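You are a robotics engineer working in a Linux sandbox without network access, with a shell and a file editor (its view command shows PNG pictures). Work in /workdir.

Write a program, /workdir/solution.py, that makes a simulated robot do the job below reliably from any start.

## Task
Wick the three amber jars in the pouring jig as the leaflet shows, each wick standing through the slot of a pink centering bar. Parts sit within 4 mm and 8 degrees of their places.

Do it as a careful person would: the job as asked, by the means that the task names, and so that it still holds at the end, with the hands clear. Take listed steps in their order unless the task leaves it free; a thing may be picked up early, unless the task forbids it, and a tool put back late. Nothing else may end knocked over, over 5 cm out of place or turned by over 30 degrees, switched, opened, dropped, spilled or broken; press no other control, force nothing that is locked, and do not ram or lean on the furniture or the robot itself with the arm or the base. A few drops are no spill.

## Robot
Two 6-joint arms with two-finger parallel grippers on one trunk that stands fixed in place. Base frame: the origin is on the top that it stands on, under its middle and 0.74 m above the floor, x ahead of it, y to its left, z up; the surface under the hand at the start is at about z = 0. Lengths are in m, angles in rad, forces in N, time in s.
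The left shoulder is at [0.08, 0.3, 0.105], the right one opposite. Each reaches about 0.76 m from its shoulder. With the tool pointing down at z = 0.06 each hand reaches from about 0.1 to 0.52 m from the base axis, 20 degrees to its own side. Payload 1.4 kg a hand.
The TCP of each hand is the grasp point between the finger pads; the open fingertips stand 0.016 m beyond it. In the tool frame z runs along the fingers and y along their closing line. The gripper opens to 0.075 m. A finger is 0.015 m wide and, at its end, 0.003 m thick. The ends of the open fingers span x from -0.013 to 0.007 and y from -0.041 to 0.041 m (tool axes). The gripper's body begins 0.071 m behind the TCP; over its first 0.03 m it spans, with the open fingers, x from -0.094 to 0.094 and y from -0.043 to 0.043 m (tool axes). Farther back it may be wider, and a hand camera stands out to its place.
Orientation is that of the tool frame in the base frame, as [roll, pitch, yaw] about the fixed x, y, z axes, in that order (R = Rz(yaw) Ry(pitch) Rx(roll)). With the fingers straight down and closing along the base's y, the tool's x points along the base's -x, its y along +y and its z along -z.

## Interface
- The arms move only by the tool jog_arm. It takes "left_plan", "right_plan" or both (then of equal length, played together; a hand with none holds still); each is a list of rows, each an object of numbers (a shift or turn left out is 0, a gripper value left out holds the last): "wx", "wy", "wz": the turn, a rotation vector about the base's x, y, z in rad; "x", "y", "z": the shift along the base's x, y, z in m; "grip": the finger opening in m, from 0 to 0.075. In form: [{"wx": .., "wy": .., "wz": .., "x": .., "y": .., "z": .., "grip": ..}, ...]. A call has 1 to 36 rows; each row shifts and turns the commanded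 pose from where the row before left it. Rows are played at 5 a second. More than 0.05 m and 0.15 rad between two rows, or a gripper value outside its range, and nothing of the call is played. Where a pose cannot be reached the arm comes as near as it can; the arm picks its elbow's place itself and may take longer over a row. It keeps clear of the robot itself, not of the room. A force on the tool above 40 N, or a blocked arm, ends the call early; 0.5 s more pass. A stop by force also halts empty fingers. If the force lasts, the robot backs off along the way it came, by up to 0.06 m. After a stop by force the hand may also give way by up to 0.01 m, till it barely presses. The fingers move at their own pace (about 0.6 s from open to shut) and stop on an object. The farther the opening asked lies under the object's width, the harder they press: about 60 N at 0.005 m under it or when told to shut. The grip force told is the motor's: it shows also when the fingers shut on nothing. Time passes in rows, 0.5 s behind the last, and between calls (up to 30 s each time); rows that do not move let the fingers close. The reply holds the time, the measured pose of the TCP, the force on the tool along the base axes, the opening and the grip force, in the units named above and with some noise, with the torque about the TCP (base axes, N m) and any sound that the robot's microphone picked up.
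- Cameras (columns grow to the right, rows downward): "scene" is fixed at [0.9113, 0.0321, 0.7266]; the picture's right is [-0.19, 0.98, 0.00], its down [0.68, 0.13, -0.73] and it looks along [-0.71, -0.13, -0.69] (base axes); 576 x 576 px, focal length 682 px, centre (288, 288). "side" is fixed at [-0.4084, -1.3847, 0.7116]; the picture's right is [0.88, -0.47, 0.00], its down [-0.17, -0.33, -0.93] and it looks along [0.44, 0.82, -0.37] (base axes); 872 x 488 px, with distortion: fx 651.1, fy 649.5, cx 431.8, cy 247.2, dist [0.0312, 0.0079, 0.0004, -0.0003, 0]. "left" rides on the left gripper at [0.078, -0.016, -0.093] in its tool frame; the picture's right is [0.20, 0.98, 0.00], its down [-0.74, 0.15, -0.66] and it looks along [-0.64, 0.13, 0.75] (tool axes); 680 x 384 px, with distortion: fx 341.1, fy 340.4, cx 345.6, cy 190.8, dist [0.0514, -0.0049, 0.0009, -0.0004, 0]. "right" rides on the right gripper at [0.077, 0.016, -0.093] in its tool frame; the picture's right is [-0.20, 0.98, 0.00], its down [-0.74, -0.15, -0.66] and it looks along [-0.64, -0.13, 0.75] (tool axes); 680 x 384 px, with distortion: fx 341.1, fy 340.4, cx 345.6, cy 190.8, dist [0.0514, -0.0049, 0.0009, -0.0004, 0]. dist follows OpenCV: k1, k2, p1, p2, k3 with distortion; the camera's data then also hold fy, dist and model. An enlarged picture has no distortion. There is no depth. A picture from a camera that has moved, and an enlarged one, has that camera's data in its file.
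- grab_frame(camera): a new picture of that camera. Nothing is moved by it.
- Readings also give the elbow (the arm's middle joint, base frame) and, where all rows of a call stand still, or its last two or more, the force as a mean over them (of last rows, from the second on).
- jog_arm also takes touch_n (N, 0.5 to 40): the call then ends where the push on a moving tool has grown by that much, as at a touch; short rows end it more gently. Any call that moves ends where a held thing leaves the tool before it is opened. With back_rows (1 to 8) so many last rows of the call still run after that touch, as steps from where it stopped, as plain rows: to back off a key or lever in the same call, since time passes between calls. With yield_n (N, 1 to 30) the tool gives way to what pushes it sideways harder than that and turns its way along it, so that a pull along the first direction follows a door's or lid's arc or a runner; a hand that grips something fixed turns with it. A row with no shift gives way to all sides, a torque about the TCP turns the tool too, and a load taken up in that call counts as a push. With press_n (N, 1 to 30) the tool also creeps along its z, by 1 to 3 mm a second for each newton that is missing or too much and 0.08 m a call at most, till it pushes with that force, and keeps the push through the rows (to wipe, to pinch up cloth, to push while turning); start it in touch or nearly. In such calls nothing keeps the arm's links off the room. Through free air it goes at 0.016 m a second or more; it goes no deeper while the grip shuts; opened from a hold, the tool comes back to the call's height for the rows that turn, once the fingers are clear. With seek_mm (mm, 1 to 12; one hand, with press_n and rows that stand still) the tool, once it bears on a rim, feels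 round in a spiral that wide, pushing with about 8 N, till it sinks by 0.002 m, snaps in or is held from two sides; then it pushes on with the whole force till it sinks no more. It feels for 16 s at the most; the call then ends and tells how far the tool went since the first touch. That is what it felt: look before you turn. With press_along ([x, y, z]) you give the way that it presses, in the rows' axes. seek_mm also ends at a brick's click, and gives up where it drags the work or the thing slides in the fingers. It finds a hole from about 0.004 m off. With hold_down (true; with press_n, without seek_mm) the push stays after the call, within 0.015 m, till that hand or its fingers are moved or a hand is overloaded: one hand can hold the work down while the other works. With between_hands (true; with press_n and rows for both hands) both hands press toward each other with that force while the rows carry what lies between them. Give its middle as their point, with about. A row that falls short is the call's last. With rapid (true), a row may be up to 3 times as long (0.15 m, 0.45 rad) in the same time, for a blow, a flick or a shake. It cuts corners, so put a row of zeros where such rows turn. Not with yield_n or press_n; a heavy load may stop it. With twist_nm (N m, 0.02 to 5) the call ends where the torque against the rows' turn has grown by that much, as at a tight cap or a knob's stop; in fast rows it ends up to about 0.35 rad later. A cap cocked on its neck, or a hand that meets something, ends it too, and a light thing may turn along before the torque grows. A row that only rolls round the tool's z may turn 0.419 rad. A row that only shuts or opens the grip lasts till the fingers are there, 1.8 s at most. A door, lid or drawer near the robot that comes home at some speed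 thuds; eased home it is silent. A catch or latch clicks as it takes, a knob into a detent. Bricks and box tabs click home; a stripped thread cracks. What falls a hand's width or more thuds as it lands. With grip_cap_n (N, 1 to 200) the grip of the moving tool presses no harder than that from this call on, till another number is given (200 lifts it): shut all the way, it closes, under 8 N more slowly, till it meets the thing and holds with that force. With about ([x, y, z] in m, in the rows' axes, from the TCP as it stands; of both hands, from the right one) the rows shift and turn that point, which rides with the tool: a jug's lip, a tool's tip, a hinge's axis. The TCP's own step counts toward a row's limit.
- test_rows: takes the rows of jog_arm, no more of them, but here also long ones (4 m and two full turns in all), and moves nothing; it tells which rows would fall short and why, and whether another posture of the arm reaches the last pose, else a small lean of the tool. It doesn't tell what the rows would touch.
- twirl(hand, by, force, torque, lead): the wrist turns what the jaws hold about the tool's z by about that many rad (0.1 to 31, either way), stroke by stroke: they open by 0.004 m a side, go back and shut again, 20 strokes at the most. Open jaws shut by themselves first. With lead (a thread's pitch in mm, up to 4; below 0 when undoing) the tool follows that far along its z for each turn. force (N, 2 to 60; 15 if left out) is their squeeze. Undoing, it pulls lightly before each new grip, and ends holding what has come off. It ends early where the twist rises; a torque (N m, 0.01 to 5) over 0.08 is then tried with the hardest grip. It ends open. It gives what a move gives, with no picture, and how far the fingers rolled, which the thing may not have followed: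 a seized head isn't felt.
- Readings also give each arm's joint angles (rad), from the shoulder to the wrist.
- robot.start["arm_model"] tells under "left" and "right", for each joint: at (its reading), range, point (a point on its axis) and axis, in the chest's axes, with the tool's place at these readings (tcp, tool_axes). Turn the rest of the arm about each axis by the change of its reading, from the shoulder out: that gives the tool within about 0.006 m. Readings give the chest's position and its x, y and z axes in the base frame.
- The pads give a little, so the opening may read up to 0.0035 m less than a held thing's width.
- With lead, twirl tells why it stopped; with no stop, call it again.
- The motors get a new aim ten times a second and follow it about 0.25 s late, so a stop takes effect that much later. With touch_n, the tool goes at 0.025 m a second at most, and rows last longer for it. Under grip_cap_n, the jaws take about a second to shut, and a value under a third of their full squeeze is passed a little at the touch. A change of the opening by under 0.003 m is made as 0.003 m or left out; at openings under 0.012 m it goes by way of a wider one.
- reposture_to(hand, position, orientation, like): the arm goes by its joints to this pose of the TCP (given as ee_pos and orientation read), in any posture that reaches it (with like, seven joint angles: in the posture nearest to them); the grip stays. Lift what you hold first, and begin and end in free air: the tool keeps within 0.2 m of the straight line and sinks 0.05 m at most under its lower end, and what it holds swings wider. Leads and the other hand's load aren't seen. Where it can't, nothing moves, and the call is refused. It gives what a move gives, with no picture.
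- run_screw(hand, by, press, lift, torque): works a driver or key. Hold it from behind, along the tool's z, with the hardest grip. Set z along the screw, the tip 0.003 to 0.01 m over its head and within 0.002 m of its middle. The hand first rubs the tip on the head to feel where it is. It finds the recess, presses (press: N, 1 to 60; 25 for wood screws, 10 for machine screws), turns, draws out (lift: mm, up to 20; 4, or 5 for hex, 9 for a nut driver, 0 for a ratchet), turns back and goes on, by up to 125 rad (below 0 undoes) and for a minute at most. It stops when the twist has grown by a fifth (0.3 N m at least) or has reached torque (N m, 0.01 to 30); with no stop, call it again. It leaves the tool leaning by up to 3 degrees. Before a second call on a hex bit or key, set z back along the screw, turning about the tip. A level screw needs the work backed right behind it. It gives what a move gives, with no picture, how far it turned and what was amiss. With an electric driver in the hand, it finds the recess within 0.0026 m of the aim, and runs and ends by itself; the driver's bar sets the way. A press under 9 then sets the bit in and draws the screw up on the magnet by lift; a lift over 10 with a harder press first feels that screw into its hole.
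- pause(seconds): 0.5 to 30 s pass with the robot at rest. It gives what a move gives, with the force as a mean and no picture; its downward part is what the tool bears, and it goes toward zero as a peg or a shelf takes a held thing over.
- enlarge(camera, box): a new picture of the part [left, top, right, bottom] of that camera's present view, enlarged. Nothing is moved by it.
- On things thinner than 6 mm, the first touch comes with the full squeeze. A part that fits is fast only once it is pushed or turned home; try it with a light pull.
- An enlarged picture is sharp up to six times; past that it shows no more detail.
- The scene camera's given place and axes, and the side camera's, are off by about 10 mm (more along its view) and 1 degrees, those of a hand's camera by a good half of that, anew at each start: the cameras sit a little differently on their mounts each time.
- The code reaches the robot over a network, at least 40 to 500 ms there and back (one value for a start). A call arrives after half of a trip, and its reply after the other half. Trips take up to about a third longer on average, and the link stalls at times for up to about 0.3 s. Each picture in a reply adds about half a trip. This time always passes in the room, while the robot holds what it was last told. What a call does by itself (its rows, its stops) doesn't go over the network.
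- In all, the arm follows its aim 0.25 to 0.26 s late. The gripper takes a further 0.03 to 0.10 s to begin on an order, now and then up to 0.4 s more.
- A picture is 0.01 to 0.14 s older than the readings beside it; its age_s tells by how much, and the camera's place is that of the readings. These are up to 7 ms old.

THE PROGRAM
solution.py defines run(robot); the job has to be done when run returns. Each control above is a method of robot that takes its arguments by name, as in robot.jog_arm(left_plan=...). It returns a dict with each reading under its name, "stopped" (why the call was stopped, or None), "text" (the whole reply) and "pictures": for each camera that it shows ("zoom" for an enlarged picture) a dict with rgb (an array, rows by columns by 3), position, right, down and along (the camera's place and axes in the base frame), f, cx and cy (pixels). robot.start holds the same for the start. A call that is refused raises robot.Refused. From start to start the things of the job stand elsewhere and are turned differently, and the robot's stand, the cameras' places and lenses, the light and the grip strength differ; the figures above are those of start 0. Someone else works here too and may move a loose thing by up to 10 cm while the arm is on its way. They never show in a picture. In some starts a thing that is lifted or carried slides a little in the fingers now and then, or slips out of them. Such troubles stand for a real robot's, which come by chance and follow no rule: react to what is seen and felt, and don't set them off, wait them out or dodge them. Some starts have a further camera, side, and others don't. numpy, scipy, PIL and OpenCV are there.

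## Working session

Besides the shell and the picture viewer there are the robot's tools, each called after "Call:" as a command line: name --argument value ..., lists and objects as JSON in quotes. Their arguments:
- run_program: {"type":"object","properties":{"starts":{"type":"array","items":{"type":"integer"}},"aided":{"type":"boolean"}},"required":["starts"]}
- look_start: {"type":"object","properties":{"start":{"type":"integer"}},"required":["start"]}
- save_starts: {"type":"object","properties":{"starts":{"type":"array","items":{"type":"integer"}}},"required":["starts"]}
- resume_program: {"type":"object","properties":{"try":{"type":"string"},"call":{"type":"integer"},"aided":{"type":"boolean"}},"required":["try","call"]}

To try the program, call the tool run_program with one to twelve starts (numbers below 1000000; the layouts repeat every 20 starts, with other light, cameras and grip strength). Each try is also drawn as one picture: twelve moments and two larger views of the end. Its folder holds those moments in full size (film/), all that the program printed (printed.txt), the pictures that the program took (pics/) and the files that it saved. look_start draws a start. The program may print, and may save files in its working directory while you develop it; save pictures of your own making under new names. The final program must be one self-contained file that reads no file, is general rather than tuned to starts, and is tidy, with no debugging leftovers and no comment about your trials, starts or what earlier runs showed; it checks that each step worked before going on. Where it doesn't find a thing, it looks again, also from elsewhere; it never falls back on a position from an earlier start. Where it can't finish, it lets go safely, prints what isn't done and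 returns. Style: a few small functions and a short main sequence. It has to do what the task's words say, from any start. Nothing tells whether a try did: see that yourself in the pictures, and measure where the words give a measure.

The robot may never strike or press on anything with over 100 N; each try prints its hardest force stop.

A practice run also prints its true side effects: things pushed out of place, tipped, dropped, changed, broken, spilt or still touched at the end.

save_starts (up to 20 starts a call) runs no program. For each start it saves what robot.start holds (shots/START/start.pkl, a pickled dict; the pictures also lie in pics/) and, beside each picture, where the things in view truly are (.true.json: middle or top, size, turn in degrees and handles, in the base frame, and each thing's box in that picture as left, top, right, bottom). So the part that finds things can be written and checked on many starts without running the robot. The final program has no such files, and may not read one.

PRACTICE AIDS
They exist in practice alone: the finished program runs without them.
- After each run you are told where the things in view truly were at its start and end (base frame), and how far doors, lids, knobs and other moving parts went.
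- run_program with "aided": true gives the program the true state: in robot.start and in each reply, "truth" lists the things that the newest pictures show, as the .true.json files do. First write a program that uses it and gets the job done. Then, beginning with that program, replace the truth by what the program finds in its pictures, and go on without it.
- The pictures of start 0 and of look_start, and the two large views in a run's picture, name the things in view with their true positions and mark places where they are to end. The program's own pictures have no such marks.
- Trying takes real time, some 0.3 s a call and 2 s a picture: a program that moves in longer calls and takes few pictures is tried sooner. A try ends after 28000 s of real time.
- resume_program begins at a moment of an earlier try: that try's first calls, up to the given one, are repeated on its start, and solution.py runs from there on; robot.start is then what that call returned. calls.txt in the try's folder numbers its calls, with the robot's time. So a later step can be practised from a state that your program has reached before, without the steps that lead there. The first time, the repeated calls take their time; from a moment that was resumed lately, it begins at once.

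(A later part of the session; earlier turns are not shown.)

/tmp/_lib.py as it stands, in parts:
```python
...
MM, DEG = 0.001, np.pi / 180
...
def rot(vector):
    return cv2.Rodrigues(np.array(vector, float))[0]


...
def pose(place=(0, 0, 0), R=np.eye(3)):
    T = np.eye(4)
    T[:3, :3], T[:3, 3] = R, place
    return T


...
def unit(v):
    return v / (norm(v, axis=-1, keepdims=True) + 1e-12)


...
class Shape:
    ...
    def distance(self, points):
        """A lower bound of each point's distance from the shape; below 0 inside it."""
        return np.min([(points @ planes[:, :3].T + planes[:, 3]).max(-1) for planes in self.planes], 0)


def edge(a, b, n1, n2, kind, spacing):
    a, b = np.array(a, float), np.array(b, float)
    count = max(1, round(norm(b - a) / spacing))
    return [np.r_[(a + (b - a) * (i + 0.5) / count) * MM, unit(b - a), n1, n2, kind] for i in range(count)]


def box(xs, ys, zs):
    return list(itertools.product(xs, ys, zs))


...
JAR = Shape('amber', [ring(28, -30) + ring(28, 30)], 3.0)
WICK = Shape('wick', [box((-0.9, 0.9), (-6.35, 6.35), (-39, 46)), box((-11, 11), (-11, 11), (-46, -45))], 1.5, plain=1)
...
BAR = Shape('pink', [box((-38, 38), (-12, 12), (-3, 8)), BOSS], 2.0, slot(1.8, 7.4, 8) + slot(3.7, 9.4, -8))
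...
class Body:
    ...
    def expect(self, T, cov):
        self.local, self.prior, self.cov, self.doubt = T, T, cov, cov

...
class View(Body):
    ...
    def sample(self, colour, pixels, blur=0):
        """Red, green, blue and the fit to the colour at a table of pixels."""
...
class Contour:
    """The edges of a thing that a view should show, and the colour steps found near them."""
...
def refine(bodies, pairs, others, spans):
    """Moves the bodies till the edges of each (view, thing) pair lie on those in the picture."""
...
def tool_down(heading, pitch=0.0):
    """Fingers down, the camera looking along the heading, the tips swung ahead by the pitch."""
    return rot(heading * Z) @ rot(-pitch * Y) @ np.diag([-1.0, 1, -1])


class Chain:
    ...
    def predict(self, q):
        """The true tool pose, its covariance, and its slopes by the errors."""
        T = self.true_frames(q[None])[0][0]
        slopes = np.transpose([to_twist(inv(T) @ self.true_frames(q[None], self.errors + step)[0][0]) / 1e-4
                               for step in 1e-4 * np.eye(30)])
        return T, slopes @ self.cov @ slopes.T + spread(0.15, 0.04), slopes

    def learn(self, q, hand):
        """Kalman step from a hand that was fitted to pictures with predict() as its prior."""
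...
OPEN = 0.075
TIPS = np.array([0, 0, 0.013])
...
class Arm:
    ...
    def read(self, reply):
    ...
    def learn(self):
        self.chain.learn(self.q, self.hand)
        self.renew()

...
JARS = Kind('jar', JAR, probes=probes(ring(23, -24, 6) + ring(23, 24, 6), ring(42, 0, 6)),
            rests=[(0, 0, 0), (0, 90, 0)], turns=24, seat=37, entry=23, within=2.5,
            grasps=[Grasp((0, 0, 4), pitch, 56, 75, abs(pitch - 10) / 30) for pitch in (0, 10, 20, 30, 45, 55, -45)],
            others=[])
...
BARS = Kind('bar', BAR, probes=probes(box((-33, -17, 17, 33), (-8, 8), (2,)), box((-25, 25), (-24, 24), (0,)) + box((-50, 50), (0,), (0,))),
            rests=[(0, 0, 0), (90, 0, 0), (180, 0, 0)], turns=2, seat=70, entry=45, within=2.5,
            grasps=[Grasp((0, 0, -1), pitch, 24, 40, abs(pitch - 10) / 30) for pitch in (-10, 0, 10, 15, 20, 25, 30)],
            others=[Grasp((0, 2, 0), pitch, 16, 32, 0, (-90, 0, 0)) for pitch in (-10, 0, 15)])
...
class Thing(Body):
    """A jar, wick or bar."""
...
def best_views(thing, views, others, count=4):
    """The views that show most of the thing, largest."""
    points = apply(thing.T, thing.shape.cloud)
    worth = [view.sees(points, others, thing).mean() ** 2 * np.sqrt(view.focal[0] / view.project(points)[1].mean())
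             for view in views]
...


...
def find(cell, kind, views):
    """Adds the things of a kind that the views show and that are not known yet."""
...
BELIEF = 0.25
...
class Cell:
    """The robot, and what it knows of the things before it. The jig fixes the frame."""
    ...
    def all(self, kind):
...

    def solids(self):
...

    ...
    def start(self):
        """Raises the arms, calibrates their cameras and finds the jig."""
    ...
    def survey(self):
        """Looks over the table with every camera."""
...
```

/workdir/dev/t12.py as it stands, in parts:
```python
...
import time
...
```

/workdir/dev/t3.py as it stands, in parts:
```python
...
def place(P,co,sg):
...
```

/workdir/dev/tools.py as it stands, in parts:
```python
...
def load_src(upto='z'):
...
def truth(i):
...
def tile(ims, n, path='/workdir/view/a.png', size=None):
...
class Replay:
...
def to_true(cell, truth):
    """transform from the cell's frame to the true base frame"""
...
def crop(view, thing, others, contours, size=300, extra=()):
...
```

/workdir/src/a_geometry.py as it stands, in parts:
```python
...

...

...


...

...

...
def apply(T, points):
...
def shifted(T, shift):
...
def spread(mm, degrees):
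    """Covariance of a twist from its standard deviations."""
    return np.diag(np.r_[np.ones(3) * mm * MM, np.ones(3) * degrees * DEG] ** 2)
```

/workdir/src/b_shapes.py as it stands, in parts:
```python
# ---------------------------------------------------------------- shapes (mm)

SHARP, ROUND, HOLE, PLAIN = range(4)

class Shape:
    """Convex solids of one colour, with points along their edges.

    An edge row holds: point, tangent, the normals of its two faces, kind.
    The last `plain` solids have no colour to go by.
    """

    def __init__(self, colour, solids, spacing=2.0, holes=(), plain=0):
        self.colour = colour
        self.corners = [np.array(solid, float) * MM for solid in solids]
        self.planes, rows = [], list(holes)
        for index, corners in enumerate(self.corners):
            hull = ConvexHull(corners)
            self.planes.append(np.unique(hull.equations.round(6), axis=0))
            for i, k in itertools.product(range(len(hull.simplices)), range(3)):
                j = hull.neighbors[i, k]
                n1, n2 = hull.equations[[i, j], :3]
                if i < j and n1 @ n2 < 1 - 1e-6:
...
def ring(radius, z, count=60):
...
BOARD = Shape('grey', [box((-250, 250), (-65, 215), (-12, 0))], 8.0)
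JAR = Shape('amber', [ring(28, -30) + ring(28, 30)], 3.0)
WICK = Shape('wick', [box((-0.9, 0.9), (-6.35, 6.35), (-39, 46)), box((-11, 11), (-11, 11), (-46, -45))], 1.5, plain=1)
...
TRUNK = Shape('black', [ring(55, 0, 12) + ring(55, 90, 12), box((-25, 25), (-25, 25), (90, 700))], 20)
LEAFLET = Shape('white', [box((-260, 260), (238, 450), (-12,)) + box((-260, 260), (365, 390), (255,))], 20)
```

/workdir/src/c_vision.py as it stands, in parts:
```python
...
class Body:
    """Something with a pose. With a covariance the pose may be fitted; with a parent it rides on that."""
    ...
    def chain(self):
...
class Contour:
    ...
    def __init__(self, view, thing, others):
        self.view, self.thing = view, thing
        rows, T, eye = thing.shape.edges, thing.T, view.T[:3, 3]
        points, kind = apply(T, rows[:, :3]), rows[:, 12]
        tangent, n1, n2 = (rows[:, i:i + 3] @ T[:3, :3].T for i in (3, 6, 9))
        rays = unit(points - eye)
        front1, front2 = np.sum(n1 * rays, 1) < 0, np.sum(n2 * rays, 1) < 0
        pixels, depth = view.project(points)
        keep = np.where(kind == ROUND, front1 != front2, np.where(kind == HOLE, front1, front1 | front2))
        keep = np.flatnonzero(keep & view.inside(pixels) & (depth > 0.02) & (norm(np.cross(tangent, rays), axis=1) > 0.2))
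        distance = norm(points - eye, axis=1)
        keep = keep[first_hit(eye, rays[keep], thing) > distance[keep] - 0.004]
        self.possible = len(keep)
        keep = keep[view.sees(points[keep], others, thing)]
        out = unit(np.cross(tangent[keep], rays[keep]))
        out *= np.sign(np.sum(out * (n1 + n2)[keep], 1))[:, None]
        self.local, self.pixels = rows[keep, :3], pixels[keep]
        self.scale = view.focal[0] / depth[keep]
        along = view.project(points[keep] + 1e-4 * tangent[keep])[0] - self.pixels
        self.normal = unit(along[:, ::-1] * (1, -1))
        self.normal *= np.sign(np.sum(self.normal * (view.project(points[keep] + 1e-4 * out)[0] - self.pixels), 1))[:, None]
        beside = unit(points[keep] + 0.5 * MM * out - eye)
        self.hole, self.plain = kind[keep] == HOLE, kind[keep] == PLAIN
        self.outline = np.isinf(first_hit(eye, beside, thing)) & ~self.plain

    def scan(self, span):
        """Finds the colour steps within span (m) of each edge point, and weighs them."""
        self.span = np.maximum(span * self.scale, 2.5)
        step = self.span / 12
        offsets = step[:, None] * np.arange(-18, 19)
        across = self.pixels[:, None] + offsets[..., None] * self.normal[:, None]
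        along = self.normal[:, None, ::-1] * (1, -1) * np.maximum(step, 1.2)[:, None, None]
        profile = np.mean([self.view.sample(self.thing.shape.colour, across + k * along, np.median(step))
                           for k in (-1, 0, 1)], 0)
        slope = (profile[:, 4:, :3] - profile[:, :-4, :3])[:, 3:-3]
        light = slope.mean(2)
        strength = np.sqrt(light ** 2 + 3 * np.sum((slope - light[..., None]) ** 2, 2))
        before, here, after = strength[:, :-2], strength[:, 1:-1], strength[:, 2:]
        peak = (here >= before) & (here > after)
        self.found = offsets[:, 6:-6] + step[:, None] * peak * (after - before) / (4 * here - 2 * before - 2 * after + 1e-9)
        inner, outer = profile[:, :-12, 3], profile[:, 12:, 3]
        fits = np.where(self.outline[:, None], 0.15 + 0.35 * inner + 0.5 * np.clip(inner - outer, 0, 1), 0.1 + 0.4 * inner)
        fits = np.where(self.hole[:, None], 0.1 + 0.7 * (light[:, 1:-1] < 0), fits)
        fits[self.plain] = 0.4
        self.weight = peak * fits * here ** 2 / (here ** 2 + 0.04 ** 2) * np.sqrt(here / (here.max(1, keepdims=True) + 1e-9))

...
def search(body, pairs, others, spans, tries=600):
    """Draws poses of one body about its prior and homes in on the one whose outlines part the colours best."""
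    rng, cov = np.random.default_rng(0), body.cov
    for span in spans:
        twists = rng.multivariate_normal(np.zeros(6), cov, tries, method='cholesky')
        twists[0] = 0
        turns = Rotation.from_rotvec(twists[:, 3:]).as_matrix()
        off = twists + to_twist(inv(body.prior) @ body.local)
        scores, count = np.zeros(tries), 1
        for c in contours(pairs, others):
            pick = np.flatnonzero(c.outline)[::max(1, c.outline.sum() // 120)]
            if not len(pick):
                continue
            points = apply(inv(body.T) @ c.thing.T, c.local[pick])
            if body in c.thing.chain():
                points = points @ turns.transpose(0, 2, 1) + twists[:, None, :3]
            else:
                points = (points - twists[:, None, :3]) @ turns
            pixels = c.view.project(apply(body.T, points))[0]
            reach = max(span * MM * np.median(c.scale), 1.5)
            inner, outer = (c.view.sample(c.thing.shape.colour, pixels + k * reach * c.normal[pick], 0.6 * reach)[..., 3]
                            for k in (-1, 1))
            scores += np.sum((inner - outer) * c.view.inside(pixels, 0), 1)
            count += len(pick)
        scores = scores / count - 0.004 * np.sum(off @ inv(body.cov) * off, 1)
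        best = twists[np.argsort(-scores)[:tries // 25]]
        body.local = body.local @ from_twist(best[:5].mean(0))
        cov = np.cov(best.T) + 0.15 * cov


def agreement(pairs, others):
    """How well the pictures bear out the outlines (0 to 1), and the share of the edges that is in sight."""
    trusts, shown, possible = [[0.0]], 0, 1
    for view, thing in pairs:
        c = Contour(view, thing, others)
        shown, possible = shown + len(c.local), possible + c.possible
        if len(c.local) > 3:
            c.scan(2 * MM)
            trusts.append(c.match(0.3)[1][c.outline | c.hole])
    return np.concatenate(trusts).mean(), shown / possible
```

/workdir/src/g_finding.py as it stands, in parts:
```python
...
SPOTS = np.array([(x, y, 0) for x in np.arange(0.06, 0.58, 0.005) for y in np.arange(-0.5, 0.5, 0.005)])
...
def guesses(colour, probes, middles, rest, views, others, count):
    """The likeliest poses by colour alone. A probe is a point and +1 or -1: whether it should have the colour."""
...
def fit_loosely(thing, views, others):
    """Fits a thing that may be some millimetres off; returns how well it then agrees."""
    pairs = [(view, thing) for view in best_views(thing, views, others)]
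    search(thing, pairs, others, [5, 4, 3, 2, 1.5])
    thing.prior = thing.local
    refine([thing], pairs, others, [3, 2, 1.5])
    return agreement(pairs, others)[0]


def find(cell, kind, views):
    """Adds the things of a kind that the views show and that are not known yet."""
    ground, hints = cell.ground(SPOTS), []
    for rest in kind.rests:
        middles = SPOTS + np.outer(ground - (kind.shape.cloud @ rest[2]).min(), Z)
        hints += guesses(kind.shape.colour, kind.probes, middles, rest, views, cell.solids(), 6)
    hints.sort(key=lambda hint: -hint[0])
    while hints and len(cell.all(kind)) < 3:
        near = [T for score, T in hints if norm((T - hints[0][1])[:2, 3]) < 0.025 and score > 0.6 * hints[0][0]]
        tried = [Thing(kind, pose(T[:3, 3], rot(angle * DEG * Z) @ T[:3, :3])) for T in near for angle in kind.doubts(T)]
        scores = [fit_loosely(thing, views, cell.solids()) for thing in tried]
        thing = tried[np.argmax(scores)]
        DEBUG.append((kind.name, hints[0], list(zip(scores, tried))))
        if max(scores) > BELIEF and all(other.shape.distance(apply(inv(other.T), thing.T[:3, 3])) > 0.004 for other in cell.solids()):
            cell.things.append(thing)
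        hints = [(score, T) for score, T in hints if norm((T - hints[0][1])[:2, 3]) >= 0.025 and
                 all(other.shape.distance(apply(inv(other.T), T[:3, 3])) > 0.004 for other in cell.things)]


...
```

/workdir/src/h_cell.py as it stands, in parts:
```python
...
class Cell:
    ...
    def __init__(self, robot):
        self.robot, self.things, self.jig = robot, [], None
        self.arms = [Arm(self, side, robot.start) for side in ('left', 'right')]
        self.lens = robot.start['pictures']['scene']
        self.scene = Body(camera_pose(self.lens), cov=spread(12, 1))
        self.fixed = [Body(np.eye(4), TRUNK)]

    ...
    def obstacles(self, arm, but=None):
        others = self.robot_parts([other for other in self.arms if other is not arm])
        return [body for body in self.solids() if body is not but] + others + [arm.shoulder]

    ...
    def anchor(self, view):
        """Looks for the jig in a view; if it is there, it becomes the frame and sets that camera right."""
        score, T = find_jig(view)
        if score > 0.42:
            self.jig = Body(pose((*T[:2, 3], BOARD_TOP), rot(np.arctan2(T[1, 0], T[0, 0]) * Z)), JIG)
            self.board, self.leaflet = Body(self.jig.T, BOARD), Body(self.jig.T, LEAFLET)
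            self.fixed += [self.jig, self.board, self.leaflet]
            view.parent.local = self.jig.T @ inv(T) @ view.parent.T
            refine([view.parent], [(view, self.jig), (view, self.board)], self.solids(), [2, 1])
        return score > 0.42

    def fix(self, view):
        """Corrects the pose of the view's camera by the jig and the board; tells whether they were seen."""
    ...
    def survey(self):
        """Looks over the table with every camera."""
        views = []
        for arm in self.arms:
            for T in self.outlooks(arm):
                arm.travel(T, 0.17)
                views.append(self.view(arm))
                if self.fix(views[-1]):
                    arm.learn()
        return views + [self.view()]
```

View /workdir/view/a.png

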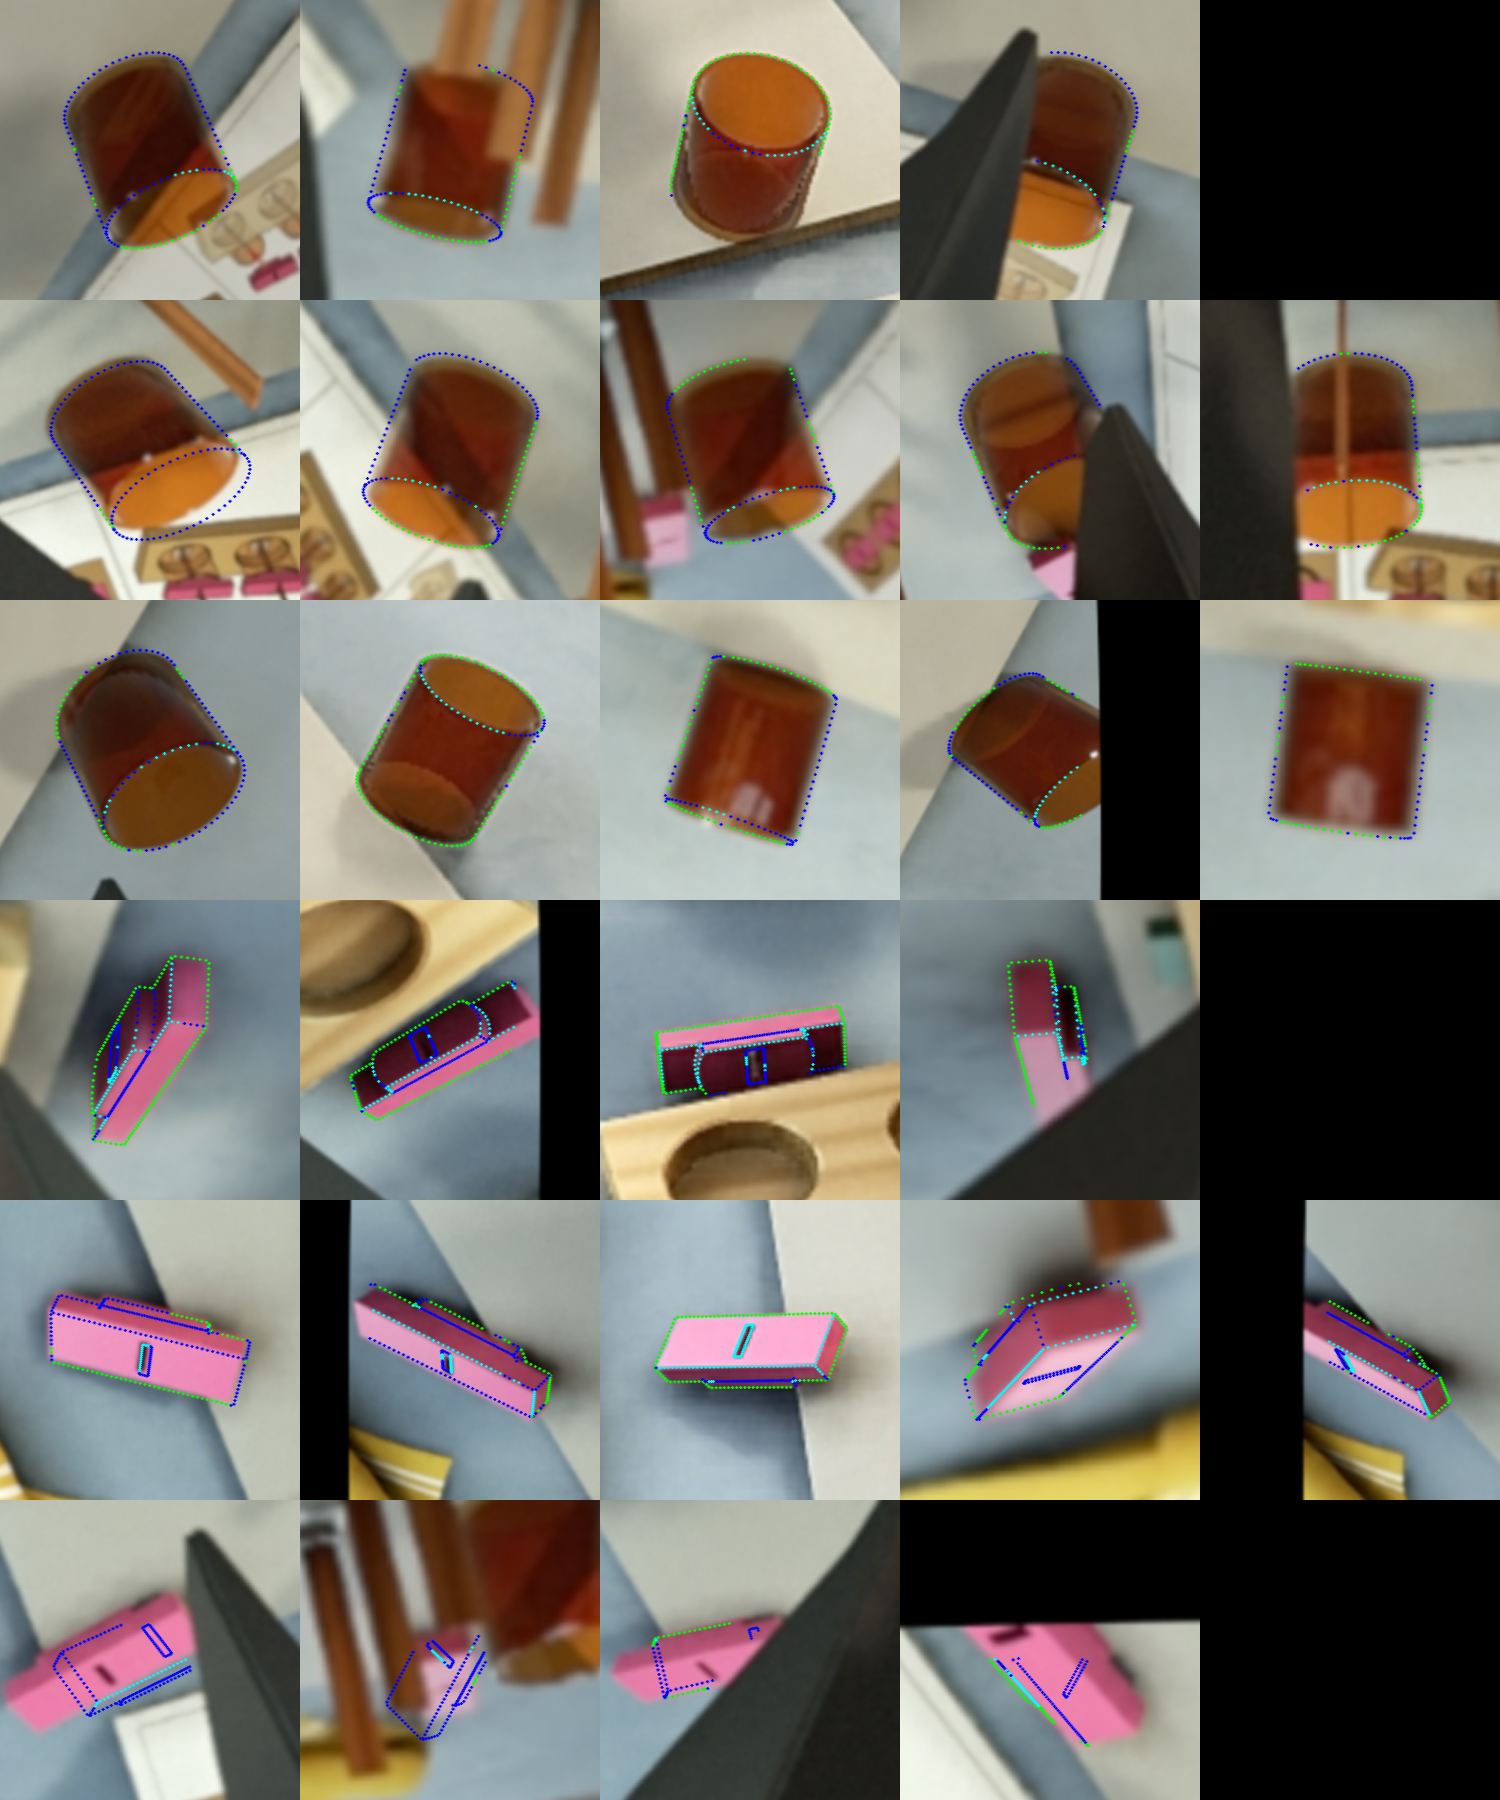

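```bash
cd /workdir/dev; cat > t14.py <<'EOF'
from tools import *
exec(load_src('h'))
for n in ('8','35'):
  R=Replay('008_start'+n); c=Cell(R); c.start(); views=c.survey(); BELIEF=0.15
  find(c,JARS,views)
  for t in c.things[:2]:
    for v in best_views(t,views,c.solids(),2):
        k=Contour(v,t,c.solids()); offs=np.arange(-5,3.1,1)
        for name,m in (('side',np.abs(k.local[:,2])<0.029),('top',k.local[:,2]>0.029),('bot',k.local[:,2]<-0.029)):
            m=m&k.outline
            if m.sum()<5: continue
            P=v.sample('amber',k.pixels[m,None]+(offs*MM)[None,:,None]*k.scale[m,None,None]*k.normal[m,None]).mean(0)
            print('%.1fpx/mm'%(k.scale.mean()/1000),name,'light',(P[:,:3].mean(1)*100).round(),'fit',(P[:,3]*10).round())
EOF
export OMP_NUM_THREADS=1; python3 t14.py
```

```text
1.1px/mm side light [48. 51. 54. 59. 65. 72. 79. 83. 84.] fit [6. 4. 3. 1. 0. 0. 0. 0. 0.]
1.1px/mm top light [56. 56. 58. 61. 67. 75. 81. 83. 85.] fit [9. 8. 7. 7. 4. 1. 0. 0. 0.]
1.1px/mm bot light [43. 49. 53. 52. 54. 63. 69. 71. 72.] fit [5. 2. 0. 0. 0. 0. 0. 0. 0.]
0.9px/mm side light [45. 48. 50. 53. 58. 64. 69. 72. 74.] fit [6. 4. 3. 2. 1. 0. 0. 0. 0.]
0.9px/mm top light [44. 45. 47. 50. 54. 60. 66. 69. 70.] fit [8. 8. 7. 6. 3. 0. 0. 0. 0.]
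0.9px/mm bot light [42. 46. 49. 53. 60. 67. 72. 74. 75.] fit [8. 7. 5. 3. 1. 0. 0. 0. 0.]
0.7px/mm side light [31. 33. 36. 41. 47. 54. 61. 67. 70.] fit [10.  9.  7.  4.  1.  0.  0.  0.  0.]
0.7px/mm top light [42. 41. 41. 41. 43. 45. 48. 52. 56.] fit [8. 8. 8. 7. 7. 6. 4. 4. 3.]
0.7px/mm bot light [32. 35. 38. 43. 49. 54. 60. 64. 67.] fit [10.  9.  6.  4.  2.  1.  0.  0.  0.]
1.0px/mm side light [56. 56. 56. 56. 56. 56. 56. 57. 58.] fit [3. 3. 3. 3. 3. 3. 3. 3. 3.]
1.0px/mm bot light [35. 35. 36. 37. 39. 41. 44. 48. 53.] fit [10. 10.  9.  9.  7.  5.  4.  4.  3.]
1.6px/mm side light [39. 39. 42. 46. 48. 48. 50. 49. 54.] fit [2. 3. 3. 3. 2. 0. 0. 0. 0.]
1.6px/mm top light [41. 40. 38. 37. 39. 47. 57. 59. 59.] fit [6. 6. 6. 8. 6. 1. 0. 0. 0.]
0.7px/mm side light [33. 35. 38. 42. 47. 52. 57. 62. 65.] fit [8. 7. 5. 4. 2. 0. 0. 0. 0.]
0.7px/mm top light [42. 44. 45. 47. 50. 53. 57. 61. 65.] fit [6. 6. 6. 5. 4. 2. 1. 0. 0.]
1.4px/mm side light [43. 46. 50. 52. 54. 61. 67. 70. 71.] fit [2. 1. 1. 1. 0. 0. 0. 0. 0.]
1.4px/mm top light [56. 65. 68. 68. 69. 72. 74. 74. 74.] fit [4. 2. 2. 1. 1. 0. 0. 0. 0.]
1.4px/mm bot light [40. 41. 43. 44. 47. 52. 57. 63. 70.] fit [2. 1. 1. 1. 1. 1. 1. 0. 0.]
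0.8px/mm side light [37. 39. 41. 44. 47. 51. 55. 58. 59.] fit [5. 3. 1. 0. 0. 1. 2. 2. 2.]
0.8px/mm top light [38. 39. 40. 42. 45. 50. 53. 56. 57.] fit [8. 8. 7. 5. 2. 2. 2. 2. 2.]
0.8px/mm bot light [40. 43. 45. 49. 56. 63. 67. 69. 70.] fit [8. 7. 5. 2. 0. 0. 0. 0. 0.]
```

```bash
cd /workdir; python3 - <<'EOF'
s=open('src/b_shapes.py').read()
s=s.replace('''    The last `plain` solids have no colour to go by.
    """

    def __init__(self, colour, solids, spacing=2.0, holes=(), plain=0):
        self.colour = colour
''','''    The last `plain` solids have no colour to go by; glass shows its colour only `rim` inside its outline.
    """

    def __init__(self, colour, solids, spacing=2.0, holes=(), plain=0, rim=0):
        self.colour, self.rim = colour, rim * MM
''').replace("JAR = Shape('amber', [ring(28, -30) + ring(28, 30)], 3.0)","JAR = Shape('amber', [ring(28, -30) + ring(28, 30)], 3.0, rim=3.5)")
open('src/b_shapes.py','w').write(s)
s=open('src/c_vision.py').read()
s=s.replace('''        inner, outer = profile[:, :-12, 3], profile[:, 12:, 3]
''','''        inner, outer = profile[:, :-12, 3], profile[:, 12:, 3]
        if self.thing.shape.rim:
            inner = np.maximum(inner, self.view.sample(self.thing.shape.colour, across - self.inset[:, None])[:, :-12, 3])
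''')
s=s.replace('''        beside = unit(points[keep]''','''        self.inset = thing.shape.rim * self.scale[:, None] * self.normal
        beside = unit(points[keep]''')
s=s.replace('''            inner, outer = (c.view.sample(c.thing.shape.colour, pixels + k * reach * c.normal[pick], 0.6 * reach)[..., 3]
                            for k in (-1, 1))
''','''            inner, outer = (c.view.sample(c.thing.shape.colour, pixels - c.inset[pick] / 2 + k * reach * c.normal[pick],
                                          0.6 * reach)[..., 3] for k in (-1, 1))
''')
s=s.replace('''def agreement(pairs, others):''','''def agreement(pairs, others, span=2):''').replace("c.scan(2 * MM)","c.scan(span * MM)")
open('src/c_vision.py','w').write(s)
s=open('src/h_cell.py').read()
s=s.replace('''        self.fixed = [Body(np.eye(4), TRUNK)]''','''        self.fixed, self.leaflet = [Body(np.eye(4), TRUNK)], []''')
s=s.replace('''            self.board, self.leaflet = Body(self.jig.T, BOARD), Body(self.jig.T, LEAFLET)
            self.fixed += [self.jig, self.board, self.leaflet]''','''            self.board, self.leaflet = Body(self.jig.T, BOARD), [Body(self.jig.T, LEAFLET)]
            self.fixed += [self.jig, self.board]''')
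s=s.replace("if body is not but] + others + [arm.shoulder]","if body is not but] + self.leaflet + others + [arm.shoulder]")
s=s.replace('''                if self.fix(views[-1]):
                    arm.learn()
''','''                if self.fix(views[-1]):
                    arm.learn()
                else:
                    unfixed.append((views[-1], arm, arm.q))
        for view, arm, q in unfixed:
            view.parent.local = arm.chain.predict(q)[0]
''').replace("        views = []\n        for arm in self.arms:\n            for T in self.outlooks","        views, unfixed = [], []\n        for arm in self.arms:\n            for T in self.outlooks")
open('src/h_cell.py','w').write(s)
s=open('src/g_finding.py').read()
s=s.replace("    return agreement(pairs, others)[0]\n\n\ndef find(","    return agreement(pairs, others, 3)[0]\n\n\ndef find(")
open('src/g_finding.py','w').write(s)
EOF
cd dev; export OMP_NUM_THREADS=1; (python3 t12.py 20 7 8 29 >/tmp/o1 & python3 t12.py 14 35 19 23 > /tmp/o2; wait); cat /tmp/o1 /tmp/o2
```

```text
20 
   5s jar (1 1 1 t1/0)0.45 (1 1 0 t1/0)0.61 (0 1 1 t1/0)0.67
   6s wick (0 0 -0 y-2 t0/0)0.79 (0 0 -1 y-1 t0/0)0.82 (0 -0 -0 y1 t0/0)0.83
   5s bar (0 -1 -1 y-0 t89/90)0.45 (0 -0 0 y-0 t0/0)0.70 (0 -0 -0 y0 t1/0)0.75
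7 
   6s jar (0 1 1 t1/0)0.39 (0 -0 1 t2/0)0.39 (-0 -0 1 t18/17)0.54
   7s wick (0 0 -0 y-4 t0/0)0.85 (0 0 -1 y-1 t0/0)0.76 (0 -0 0 y2 t0/0)0.59
   5s bar (0 -0 0 y0 t1/0)0.64 (-0 -0 -0 y0 t88/90)0.49 (0 -1 -1 y-1 t18/19)0.65
8 
   5s jar (1 0 0 t1/0)0.46 (0 -0 1 t1/0)0.37 (0 1 -0 t28/28)0.56
   7s wick (0 -0 0 y0 t0/0)0.81 (0 0 -0 y-1 t0/0)0.75 (0 0 -0 y-3 t0/0)0.66
   4s bar (-0 -0 0 y-0 t3/0)0.56 (0 -0 -0 y1 t1/0)0.57 (0 -0 0 y-0 t89/90)0.41
29 
   6s jar (0 1 0 t1/0)0.54 (-0 -1 0 t0/0)0.46 (0 1 1 t1/0)0.47
   7s wick (0 0 -0 y-0 t0/0)0.76 (0 0 -0 y-1 t0/0)0.81 (0 -0 -1 y-4 t0/0)0.52
   4s bar (-0 -0 -0 y-0 t1/0)0.65 (0 -0 -0 y0 t0/0)0.66 (0 -0 -0 y-0 t0/0)0.62
14 
   5s jar (1 1 1 t1/0)0.35 (0 1 0 t16/16)0.37 (1 1 -0 t1/0)0.31
   6s wick (0 0 -0 y-1 t0/0)0.75 (1 0 -1 y-3 t0/0)0.70 (0 -0 0 y1 t0/0)0.56
   5s bar (0 -0 -0 y-0 t1/0)0.68 (0 -1 -0 y-1 t1/0)0.66 (0 0 0 y1 t18/19)0.40
35 
   5s jar (0 1 0 t2/0)0.44 (1 4 -3 t9/14)0.57 (-0 0 1 t0/0)0.44
   6s wick (0 0 0 y-2 t1/0)0.71 (0 0 -1 y-1 t0/0)0.70 (0 0 -0 y-3 t0/0)0.68
   5s bar (0 -0 -0 y0 t1/0)0.72 (0 -0 -0 y0 t0/0)0.77
19 
   6s jar (0 1 1 t1/0)0.46 (1 2 -1 t24/23)0.41 (0 -0 0 t0/0)0.32
   7s wick (-0 0 -0 y0 t0/0)0.65 (0 0 -0 y-1 t0/0)0.57 (-0 0 -0 y-1 t0/0)0.51
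   6s bar (0 0 -0 y-0 t1/0)0.61 (0 -0 -0 y0 t1/0)0.59 (0 -0 -1 y1 t4/0)0.43
23 
   6s jar (0 -0 0 t1/0)0.50 (-0 -0 0 t0/0)0.40 (-0 -1 -1 t2/0)0.31
   7s wick (-0 1 -0 y-1 t0/0)0.65 (-0 0 -0 y0 t0/0)0.73 (0 0 -0 y1 t0/0)0.68
   5s bar (0 -0 -0 y0 t2/0)0.61 (0 -1 -0 y-0 t2/0)0.60 (1 -1 -2 y1 t2/0)0.54
```

```bash
cd /workdir/dev; export OMP_NUM_THREADS=1; python3 t12.py -v 35 | grep -v wick | cut -c1-330; python3 - <<'EOF'
from tools import *
exec(load_src('h'))
R=Replay('008_start35'); c=Cell(R); c.start(); views=c.survey()
tr=truth(15); W=to_true(c,tr); IM=[]
for t in tr:
    if t['name']=='centering bar' and np.hypot(t['centre'][0]-0.182,t['centre'][1]+0.187)<0.01 or t['name']=='centering bar' and t['centre'][0]>0.46:
        b=Thing(BARS,inv(W)@pose(t['centre'],rot([0,0,t['yaw']*DEG])))
        IM+=[crop(v,b,c.solids(),contours,200) for v in views]
tile(IM,9)
EOF
```

```text
35 
   5s jar (0 1 0 t2/0)0.44 (1 4 -3 t9/14)0.57 (-0 0 1 t0/0)0.44
   4s bar (0 -0 -0 y0 t1/0)0.72 (0 -0 -0 y0 t0/0)0.77
       jar 0.74 (0 2 -0 t0/0) -> 0.44(0 1 0 t2/0) 0.30(3 16 -9 t60/0) 0.31(3 15 -9 t123/0) 0.20(4 -3 3 t87/0) 0.18(4 -3 3 t93/0)
       jar 0.69 (6 10 -5 t0/14) -> 0.57(1 4 -3 t9/14) 0.37(-3 16 -6 t83/14) 0.35(-3 15 -7 t96/14)
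       jar 0.69 (1 -1 -0 t0/0) -> 0.44(-0 0 1 t0/0) 0.23(-0 1 2 t96/0) 0.24(-0 1 2 t84/0) 0.22(-2 -16 6 t63/0) 0.21(-2 -12 -7 t63/0)
       bar 0.88 (7 -1 4 y1 t90/0) -> 0.24(3 -3 1 y-10 t93/0) 0.31(-1 1 2 y-9 t95/0) 0.42(1 1 2 y-0 t176/0) 0.70(0 -0 -0 y0 t1/0) 0.72(0 -0 -0 y0 t1/0)
       bar 0.83 (2 -1 0 y3 t180/0) -> 0.24(12 -9 -7 y-2 t154/0) 0.43(3 -7 -10 y1 t27/0) 0.31(9 11 -6 y-0 t116/0) 0.36(6 8 -8 y-1 t64/0)
       bar 0.80 (4 3 0 y-4 t180/0) -> 0.42(-0 0 5 y0 t179/0) 0.77(0 -0 -0 y0 t0/0) 0.43(3 2 -4 y0 t90/0) 0.29(-0 7 -3 y8 t89/0)
       bar 0.53 FALSE [ 0.25 -0.3   0.02] -> 0.22(13 -10 -7 y-2 t155/0)
       bar 0.50 (-18 9 4 y-11 t90/0) -> 0.30(-2 1 4 y-9 t97/0) 0.26(-2 -1 4 y-0 t90/0)
```

View /workdir/view/a.png

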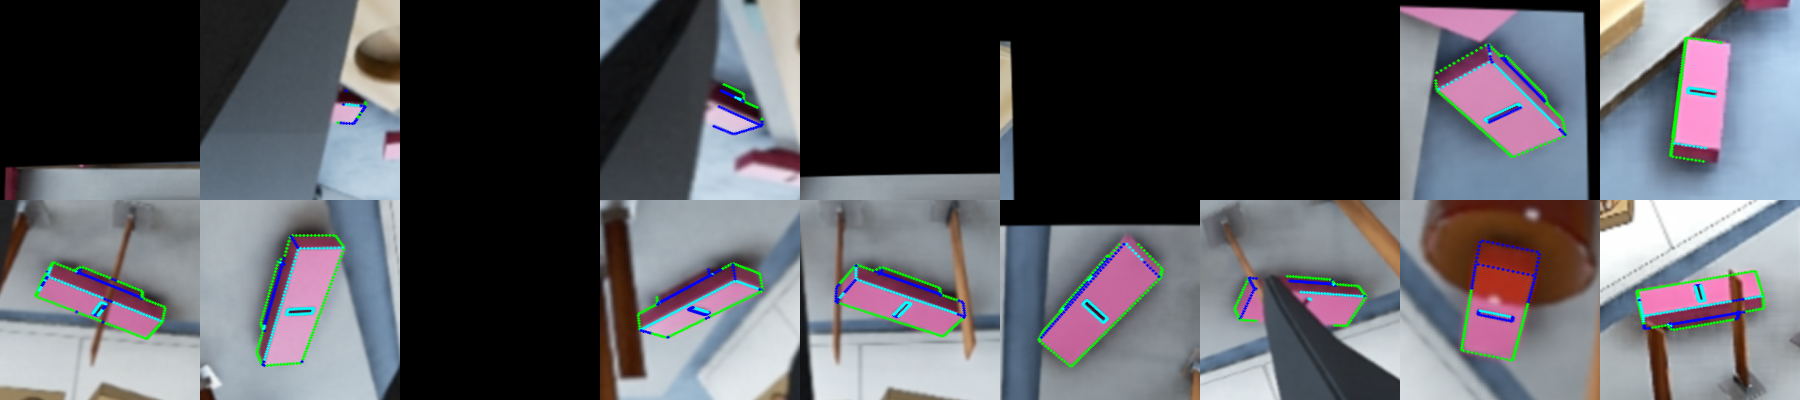

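```bash
cd /workdir; python3 - <<'EOF'
s=open('src/a_geometry.py').read()
s=s.replace('''

# ---------------------------------------------------------------- shapes''','XXX') if False else s
s=s.rstrip('\n')+'''


def reframed(cov, T):
    """The covariance of a twist about the frame T, as seen from the frame that T is given in."""
    R = T[:3, :3]
    slopes = np.block([[R, np.cross(T[:3, 3], R.T).T], [0 * R, R]])
    return slopes @ cov @ slopes.T


'''
s=s.replace("return np.diag(np.r_[np.ones(3) * mm * MM, np.ones(3) * degrees * DEG] ** 2)","return np.diag(np.r_[np.ones(3) * mm * MM, np.ones(3) * degrees * DEG] ** 2)")
open('src/a_geometry.py','w').write(s)
EOF
cat > src/f_kinds.py <<'EOF'
# ---------------------------------------------------------------- the parts

def probes(inner, outer):
    """Points that should (+1) and should not (-1) show a thing's colour, its origin first."""
    return np.array([(*p, 1) for p in [(0, 0, 0), *inner]] + [(*p, -1) for p in outer]) * (MM, MM, MM, 1)


def turned(degrees):
    return pose(R=rot(np.array(degrees) * DEG))


class Grasp:
    """The tool's pose in a part's frame, from where the fingertips touch it (mm).

    The fingers may come in rolled by one of the slack angles: shutting, they turn the part square.
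    The part is set down in the pose `down`, from which it settles upright.
    """

    def __init__(self, touch, pitch, width, cost, turn=(0, 0, 0), slack=(0,), down=(0, 0, 0)):
        frame = pose(np.array(touch) * MM) @ turned(turn)
        tool = pose(R=tool_down(0, pitch * DEG)) @ pose(-TIPS)
        self.T, self.down = frame @ tool, turned(down)
        self.takes = [(cost + (roll / 10) ** 2, frame @ turned((roll, 0, 0)) @ tool) for roll in slack]
        self.width, self.gap = width * MM, min(OPEN, (width + 19) * MM)


class Kind:
    """One sort of part: how it looks, rests, is gripped and goes into its place.

    seat: its height over the board when in place. entry: how far above that it first meets the work.
    `grasps` take it to its place; `turners` only serve to stand it upright.
    """

    def __init__(self, name, shape, probes, rests, turns, seat, entry, grasps, turners):
        self.name, self.shape, self.probes = name, shape, probes
        self.rests = [turned(turn)[:3, :3] for turn in rests]
        self.turns = [turned(360 * i / turns * Z) for i in range(turns)]
        self.seat, self.entry, self.grasps, self.turners = seat * MM, entry * MM, grasps, turners

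    def resting(self, R, spot, ground):
        return pose((*spot[:2], ground - (self.shape.cloud @ R[2]).min()), R)


SLACK = (0, 8, -8, 16, -16, 25, -25)
JARS = Kind('jar', JAR, probes(ring(23, -24, 6) + ring(23, 24, 6), ring(42, 0, 6)),
            rests=[(0, 0, 0), (0, 90, 0)], turns=24, seat=37, entry=15,
            grasps=[Grasp((0, 0, 4), pitch, 56, abs(pitch - 10) / 30) for pitch in (0, 10, 20, 30, 45)],
            turners=[Grasp((0, 0, 0), pitch, 56, 1) for pitch in (55, 65, -45)])
WICKS = Kind('wick', WICK, probes([(0, 0, z) for z in (-32, -20, -10, 10, 20, 32, 42)], ring(16, 10, 4)),
             rests=[(0, 0, 0), (0, 96, 0), (93, 0, 0)], turns=2, seat=58, entry=55,
             grasps=[Grasp((0, 0, 29), pitch, 1.8, abs(pitch - 12) / 15, (0, 0, 90)) for pitch in (10, 15, 20, 25, 35, 45, 55)],
             turners=[Grasp((0, 0, 5), pitch, 12.7, 1) for pitch in (45, 55, -45)])
BARS = Kind('bar', BAR, probes(box((-33, -17, 17, 33), (-8, 8), (2,)), box((-25, 25), (-24, 24), (0,)) + box((-50, 50), (0,), (0,))),
            rests=[(0, 0, 0), (90, 0, 0), (180, 0, 0)], turns=2, seat=70, entry=42,
            grasps=[Grasp((0, 0, -2), pitch, 24, abs(pitch - 10) / 30, slack=SLACK) for pitch in (-10, 0, 10, 20, 30)],
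            turners=[Grasp((0, -side * 1, 0), pitch, 16, abs(pitch) / 30, (-side * 90, 0, 0), SLACK, (side * 38, 0, 0))
                     for pitch in (-15, 0, 15, 30) for side in (1, -1)])
KINDS = JARS, WICKS, BARS


class Thing(Body):
    """A jar, wick or bar; `level` tells that it rests on one flat surface."""

    def __init__(self, kind, T, level):
        super().__init__(T, kind.shape)
        self.kind, self.level, self.grasp = kind, level, None
        self.loosen(5)

    def loosen(self, mm):
        """Expects it to rest within about so many millimetres of where it was."""
        T, spin = self.T, 0.1 if self.kind is JARS else 3 * mm
        if self.level:
            up = max((rest[2] * side for rest in self.kind.rests for side in (1, (-1, -1, 1))), key=lambda up: up @ T[2, :3])
            if self.kind is not JARS or abs(T[2, 2]) > 0.5:
                T = T @ pose(R=rot(np.cross(up, T[2, :3])))
            cov = reframed(spread((mm, mm, 0.7), (0.7, 0.7, spin if T[2, 2] > 0.5 else 3 * mm)), pose(R=T[:3, :3].T))
        else:
            cov = spread(mm, (2 * mm, 2 * mm, spin))
        self.parent = None
        self.expect(T, cov)

    def grip(self, hand, local, mm):
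        """Expects it between the pads, where it may have slid and swung."""
        self.parent, self.level = hand, False
        self.expect(local, reframed(spread((mm, 0.3, mm), (0.6, 1.5 * mm, 0.6)), inv(local) @ pose(TIPS / 2)))


EOF
python3 - <<'EOF'
s=open('/workdir/src/g_finding.py').read()
a=s.index('def find(cell')
s=s[:a]+'''def candidates(cell, kind, T):
    """What a hint may stand for: colour does not tell every heading, nor whether it leans on the board's edge."""
    angles = (0, 180) if abs(T[2, 2]) < 0.5 else (0, 60, 120) if kind is WICKS else (0,)
    poses = [pose(T[:3, 3], rot(angle * DEG * Z) @ T[:3, :3]) for angle in angles]
    heights = cell.ground(apply(T, 1.2 * kind.shape.cloud))
    lift = (heights.min() + heights.max()) / 2 - cell.ground(T[None, :3, 3])[0]
    return [Thing(kind, T, True) for T in poses] + [Thing(kind, shifted(T, lift * Z), False) for T in poses if lift]


def find(cell, kind, views):
    """Adds the things of a kind that the views show and that are not known yet."""
    free = lambda T: all(other.shape.distance(apply(inv(other.T), T[:3, 3])) > 0.004 for other in cell.things)
    ground, hints = cell.ground(SPOTS), []
    for rest in kind.rests if len(cell.all(kind)) < 3 else []:
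        middles = SPOTS + np.outer(ground - (kind.shape.cloud @ rest[2]).min(), Z)
        hints += guesses(kind.shape.colour, kind.probes, middles, rest, views, cell.solids(), 6)
    hints.sort(key=lambda hint: -hint[0])
    while hints and len(cell.all(kind)) < 3:
        near = [norm((T - hints[0][1])[:2, 3]) < 0.025 for _, T in hints]
        tried = [thing for (vote, T), here in zip(hints, near) if here and vote > 0.6 * hints[0][0]
                 for thing in candidates(cell, kind, T)]
        scores = [fit_loosely(thing, views, cell.solids()) + 0.04 * thing.level for thing in tried]
        thing = tried[np.argmax(scores)]
        DEBUG.append((kind.name, hints[0], list(zip(scores, tried))))
        if max(scores) > BELIEF and free(thing.T):
            cell.things.append(thing)
        hints = [hint for hint, here in zip(hints, near) if not here and free(hint[1])]


BELIEF = 0.28
DEBUG = []


'''
s=s.replace('''    thing.prior = thing.local
    refine([thing], pairs, others, [3, 2, 1.5])''','''    thing.loosen(3)
    refine([thing], pairs, others, [3, 2, 1.5])''')
open('/workdir/src/g_finding.py','w').write(s)
EOF
cd dev; export OMP_NUM_THREADS=1; (python3 t12.py 20 7 8 29 >/tmp/o1 & python3 t12.py 14 35 19 23 > /tmp/o2; wait); cat /tmp/o1 /tmp/o2
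```

```text
20 
   6s jar (0 1 1 t1/0)0.49 (1 1 0 t1/0)0.65 (0 1 1 t1/0)0.71
   6s wick (0 0 -0 y-2 t0/0)0.83 (0 0 -1 y-1 t0/0)0.86 (0 -0 -0 y1 t0/0)0.87
   8s bar (0 -1 -1 y-0 t89/90)0.49 (0 -0 0 y-0 t0/0)0.74 (0 -0 -0 y0 t1/0)0.79
7 
   8s jar (0 -0 1 t1/0)0.49 (1 -0 1 t0/0)0.46 (-0 0 1 t18/17)0.51
   6s wick (0 0 -0 y-4 t0/0)0.89 (0 0 -1 y-1 t0/0)0.80 (0 -0 0 y2 t0/0)0.63
   8s bar (1 -0 1 y0 t1/0)0.68 (0 -0 -0 y-0 t89/90)0.51 (-0 -0 -1 y-1 t18/19)0.66
8 
   6s jar (0 -0 0 t1/0)0.50 (0 -0 0 t1/0)0.42 (1 3 -2 t29/28)0.64
   7s wick (0 -0 0 y0 t0/0)0.85 (0 0 -0 y-1 t0/0)0.79 (0 0 0 y-3 t0/0)0.70
   6s bar (-0 -0 0 y-0 t2/0)0.61 (0 -0 -0 y1 t1/0)0.61 (0 -0 0 y-0 t90/90)0.46
29 
   6s jar (0 1 -0 t1/0)0.61 (-0 -2 0 t1/0)0.52 (0 1 0 t1/0)0.51
   6s wick (0 0 -0 y-0 t0/0)0.80 (0 0 -1 y-2 t0/0)0.85 (0 -0 -1 y-4 t0/0)0.56
   6s bar (-0 -0 -0 y-0 t0/0)0.68 (0 -0 -0 y0 t0/0)0.70 (-0 -0 -0 y0 t0/0)0.66
14 
   7s jar (0 1 1 t1/0)0.40 (0 7 -6 t2/16)0.28 (1 1 -0 t2/0)0.35
   6s wick (0 0 -0 y-1 t0/0)0.79 (1 -0 -1 y-3 t0/0)0.74 (0 -0 0 y3 t0/0)0.73
   6s bar (0 -0 -0 y-0 t0/0)0.72 (0 -1 -0 y-1 t1/0)0.70 (1 1 0 y1 t18/19)0.40
35 
   6s jar (0 2 -0 t1/0)0.49 (0 7 -6 t1/14)0.52 (0 0 1 t0/0)0.48
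   6s wick (0 0 -0 y-2 t1/0)0.75 (0 0 -1 y-1 t0/0)0.74 (0 0 -1 y-4 t0/0)0.72
   7s bar (0 -0 -0 y0 t1/0)0.77 (3 -1 -8 y-25 t25/0)0.45 (0 -0 -0 y0 t0/0)0.81
19 
   7s jar (0 1 -0 t0/0)0.53 (2 3 -2 t25/23)0.48 (1 -0 0 t0/0)0.37
   7s wick (-0 0 -0 y1 t0/0)0.69 (0 0 -0 y-1 t0/0)0.61 (-0 1 0 y-1 t0/0)0.55
   9s bar (0 -0 0 y-0 t0/0)0.65 (0 -0 -0 y0 t1/0)0.63 (0 0 -1 y1 t1/0)0.48
23 
   7s jar (-0 0 0 t0/0)0.55 (0 -0 -1 t0/0)0.56 (-0 -1 -0 t2/0)0.37
   6s wick (-0 1 -0 y-2 t0/0)0.69 (-0 0 -0 y1 t0/0)0.77 FALSE [0.19 0.07 0.02]0.60
   7s bar (0 -0 -0 y0 t1/0)0.65 (0 -1 -0 y-0 t1/0)0.64 (1 -1 -2 y0 t2/0)0.68
```

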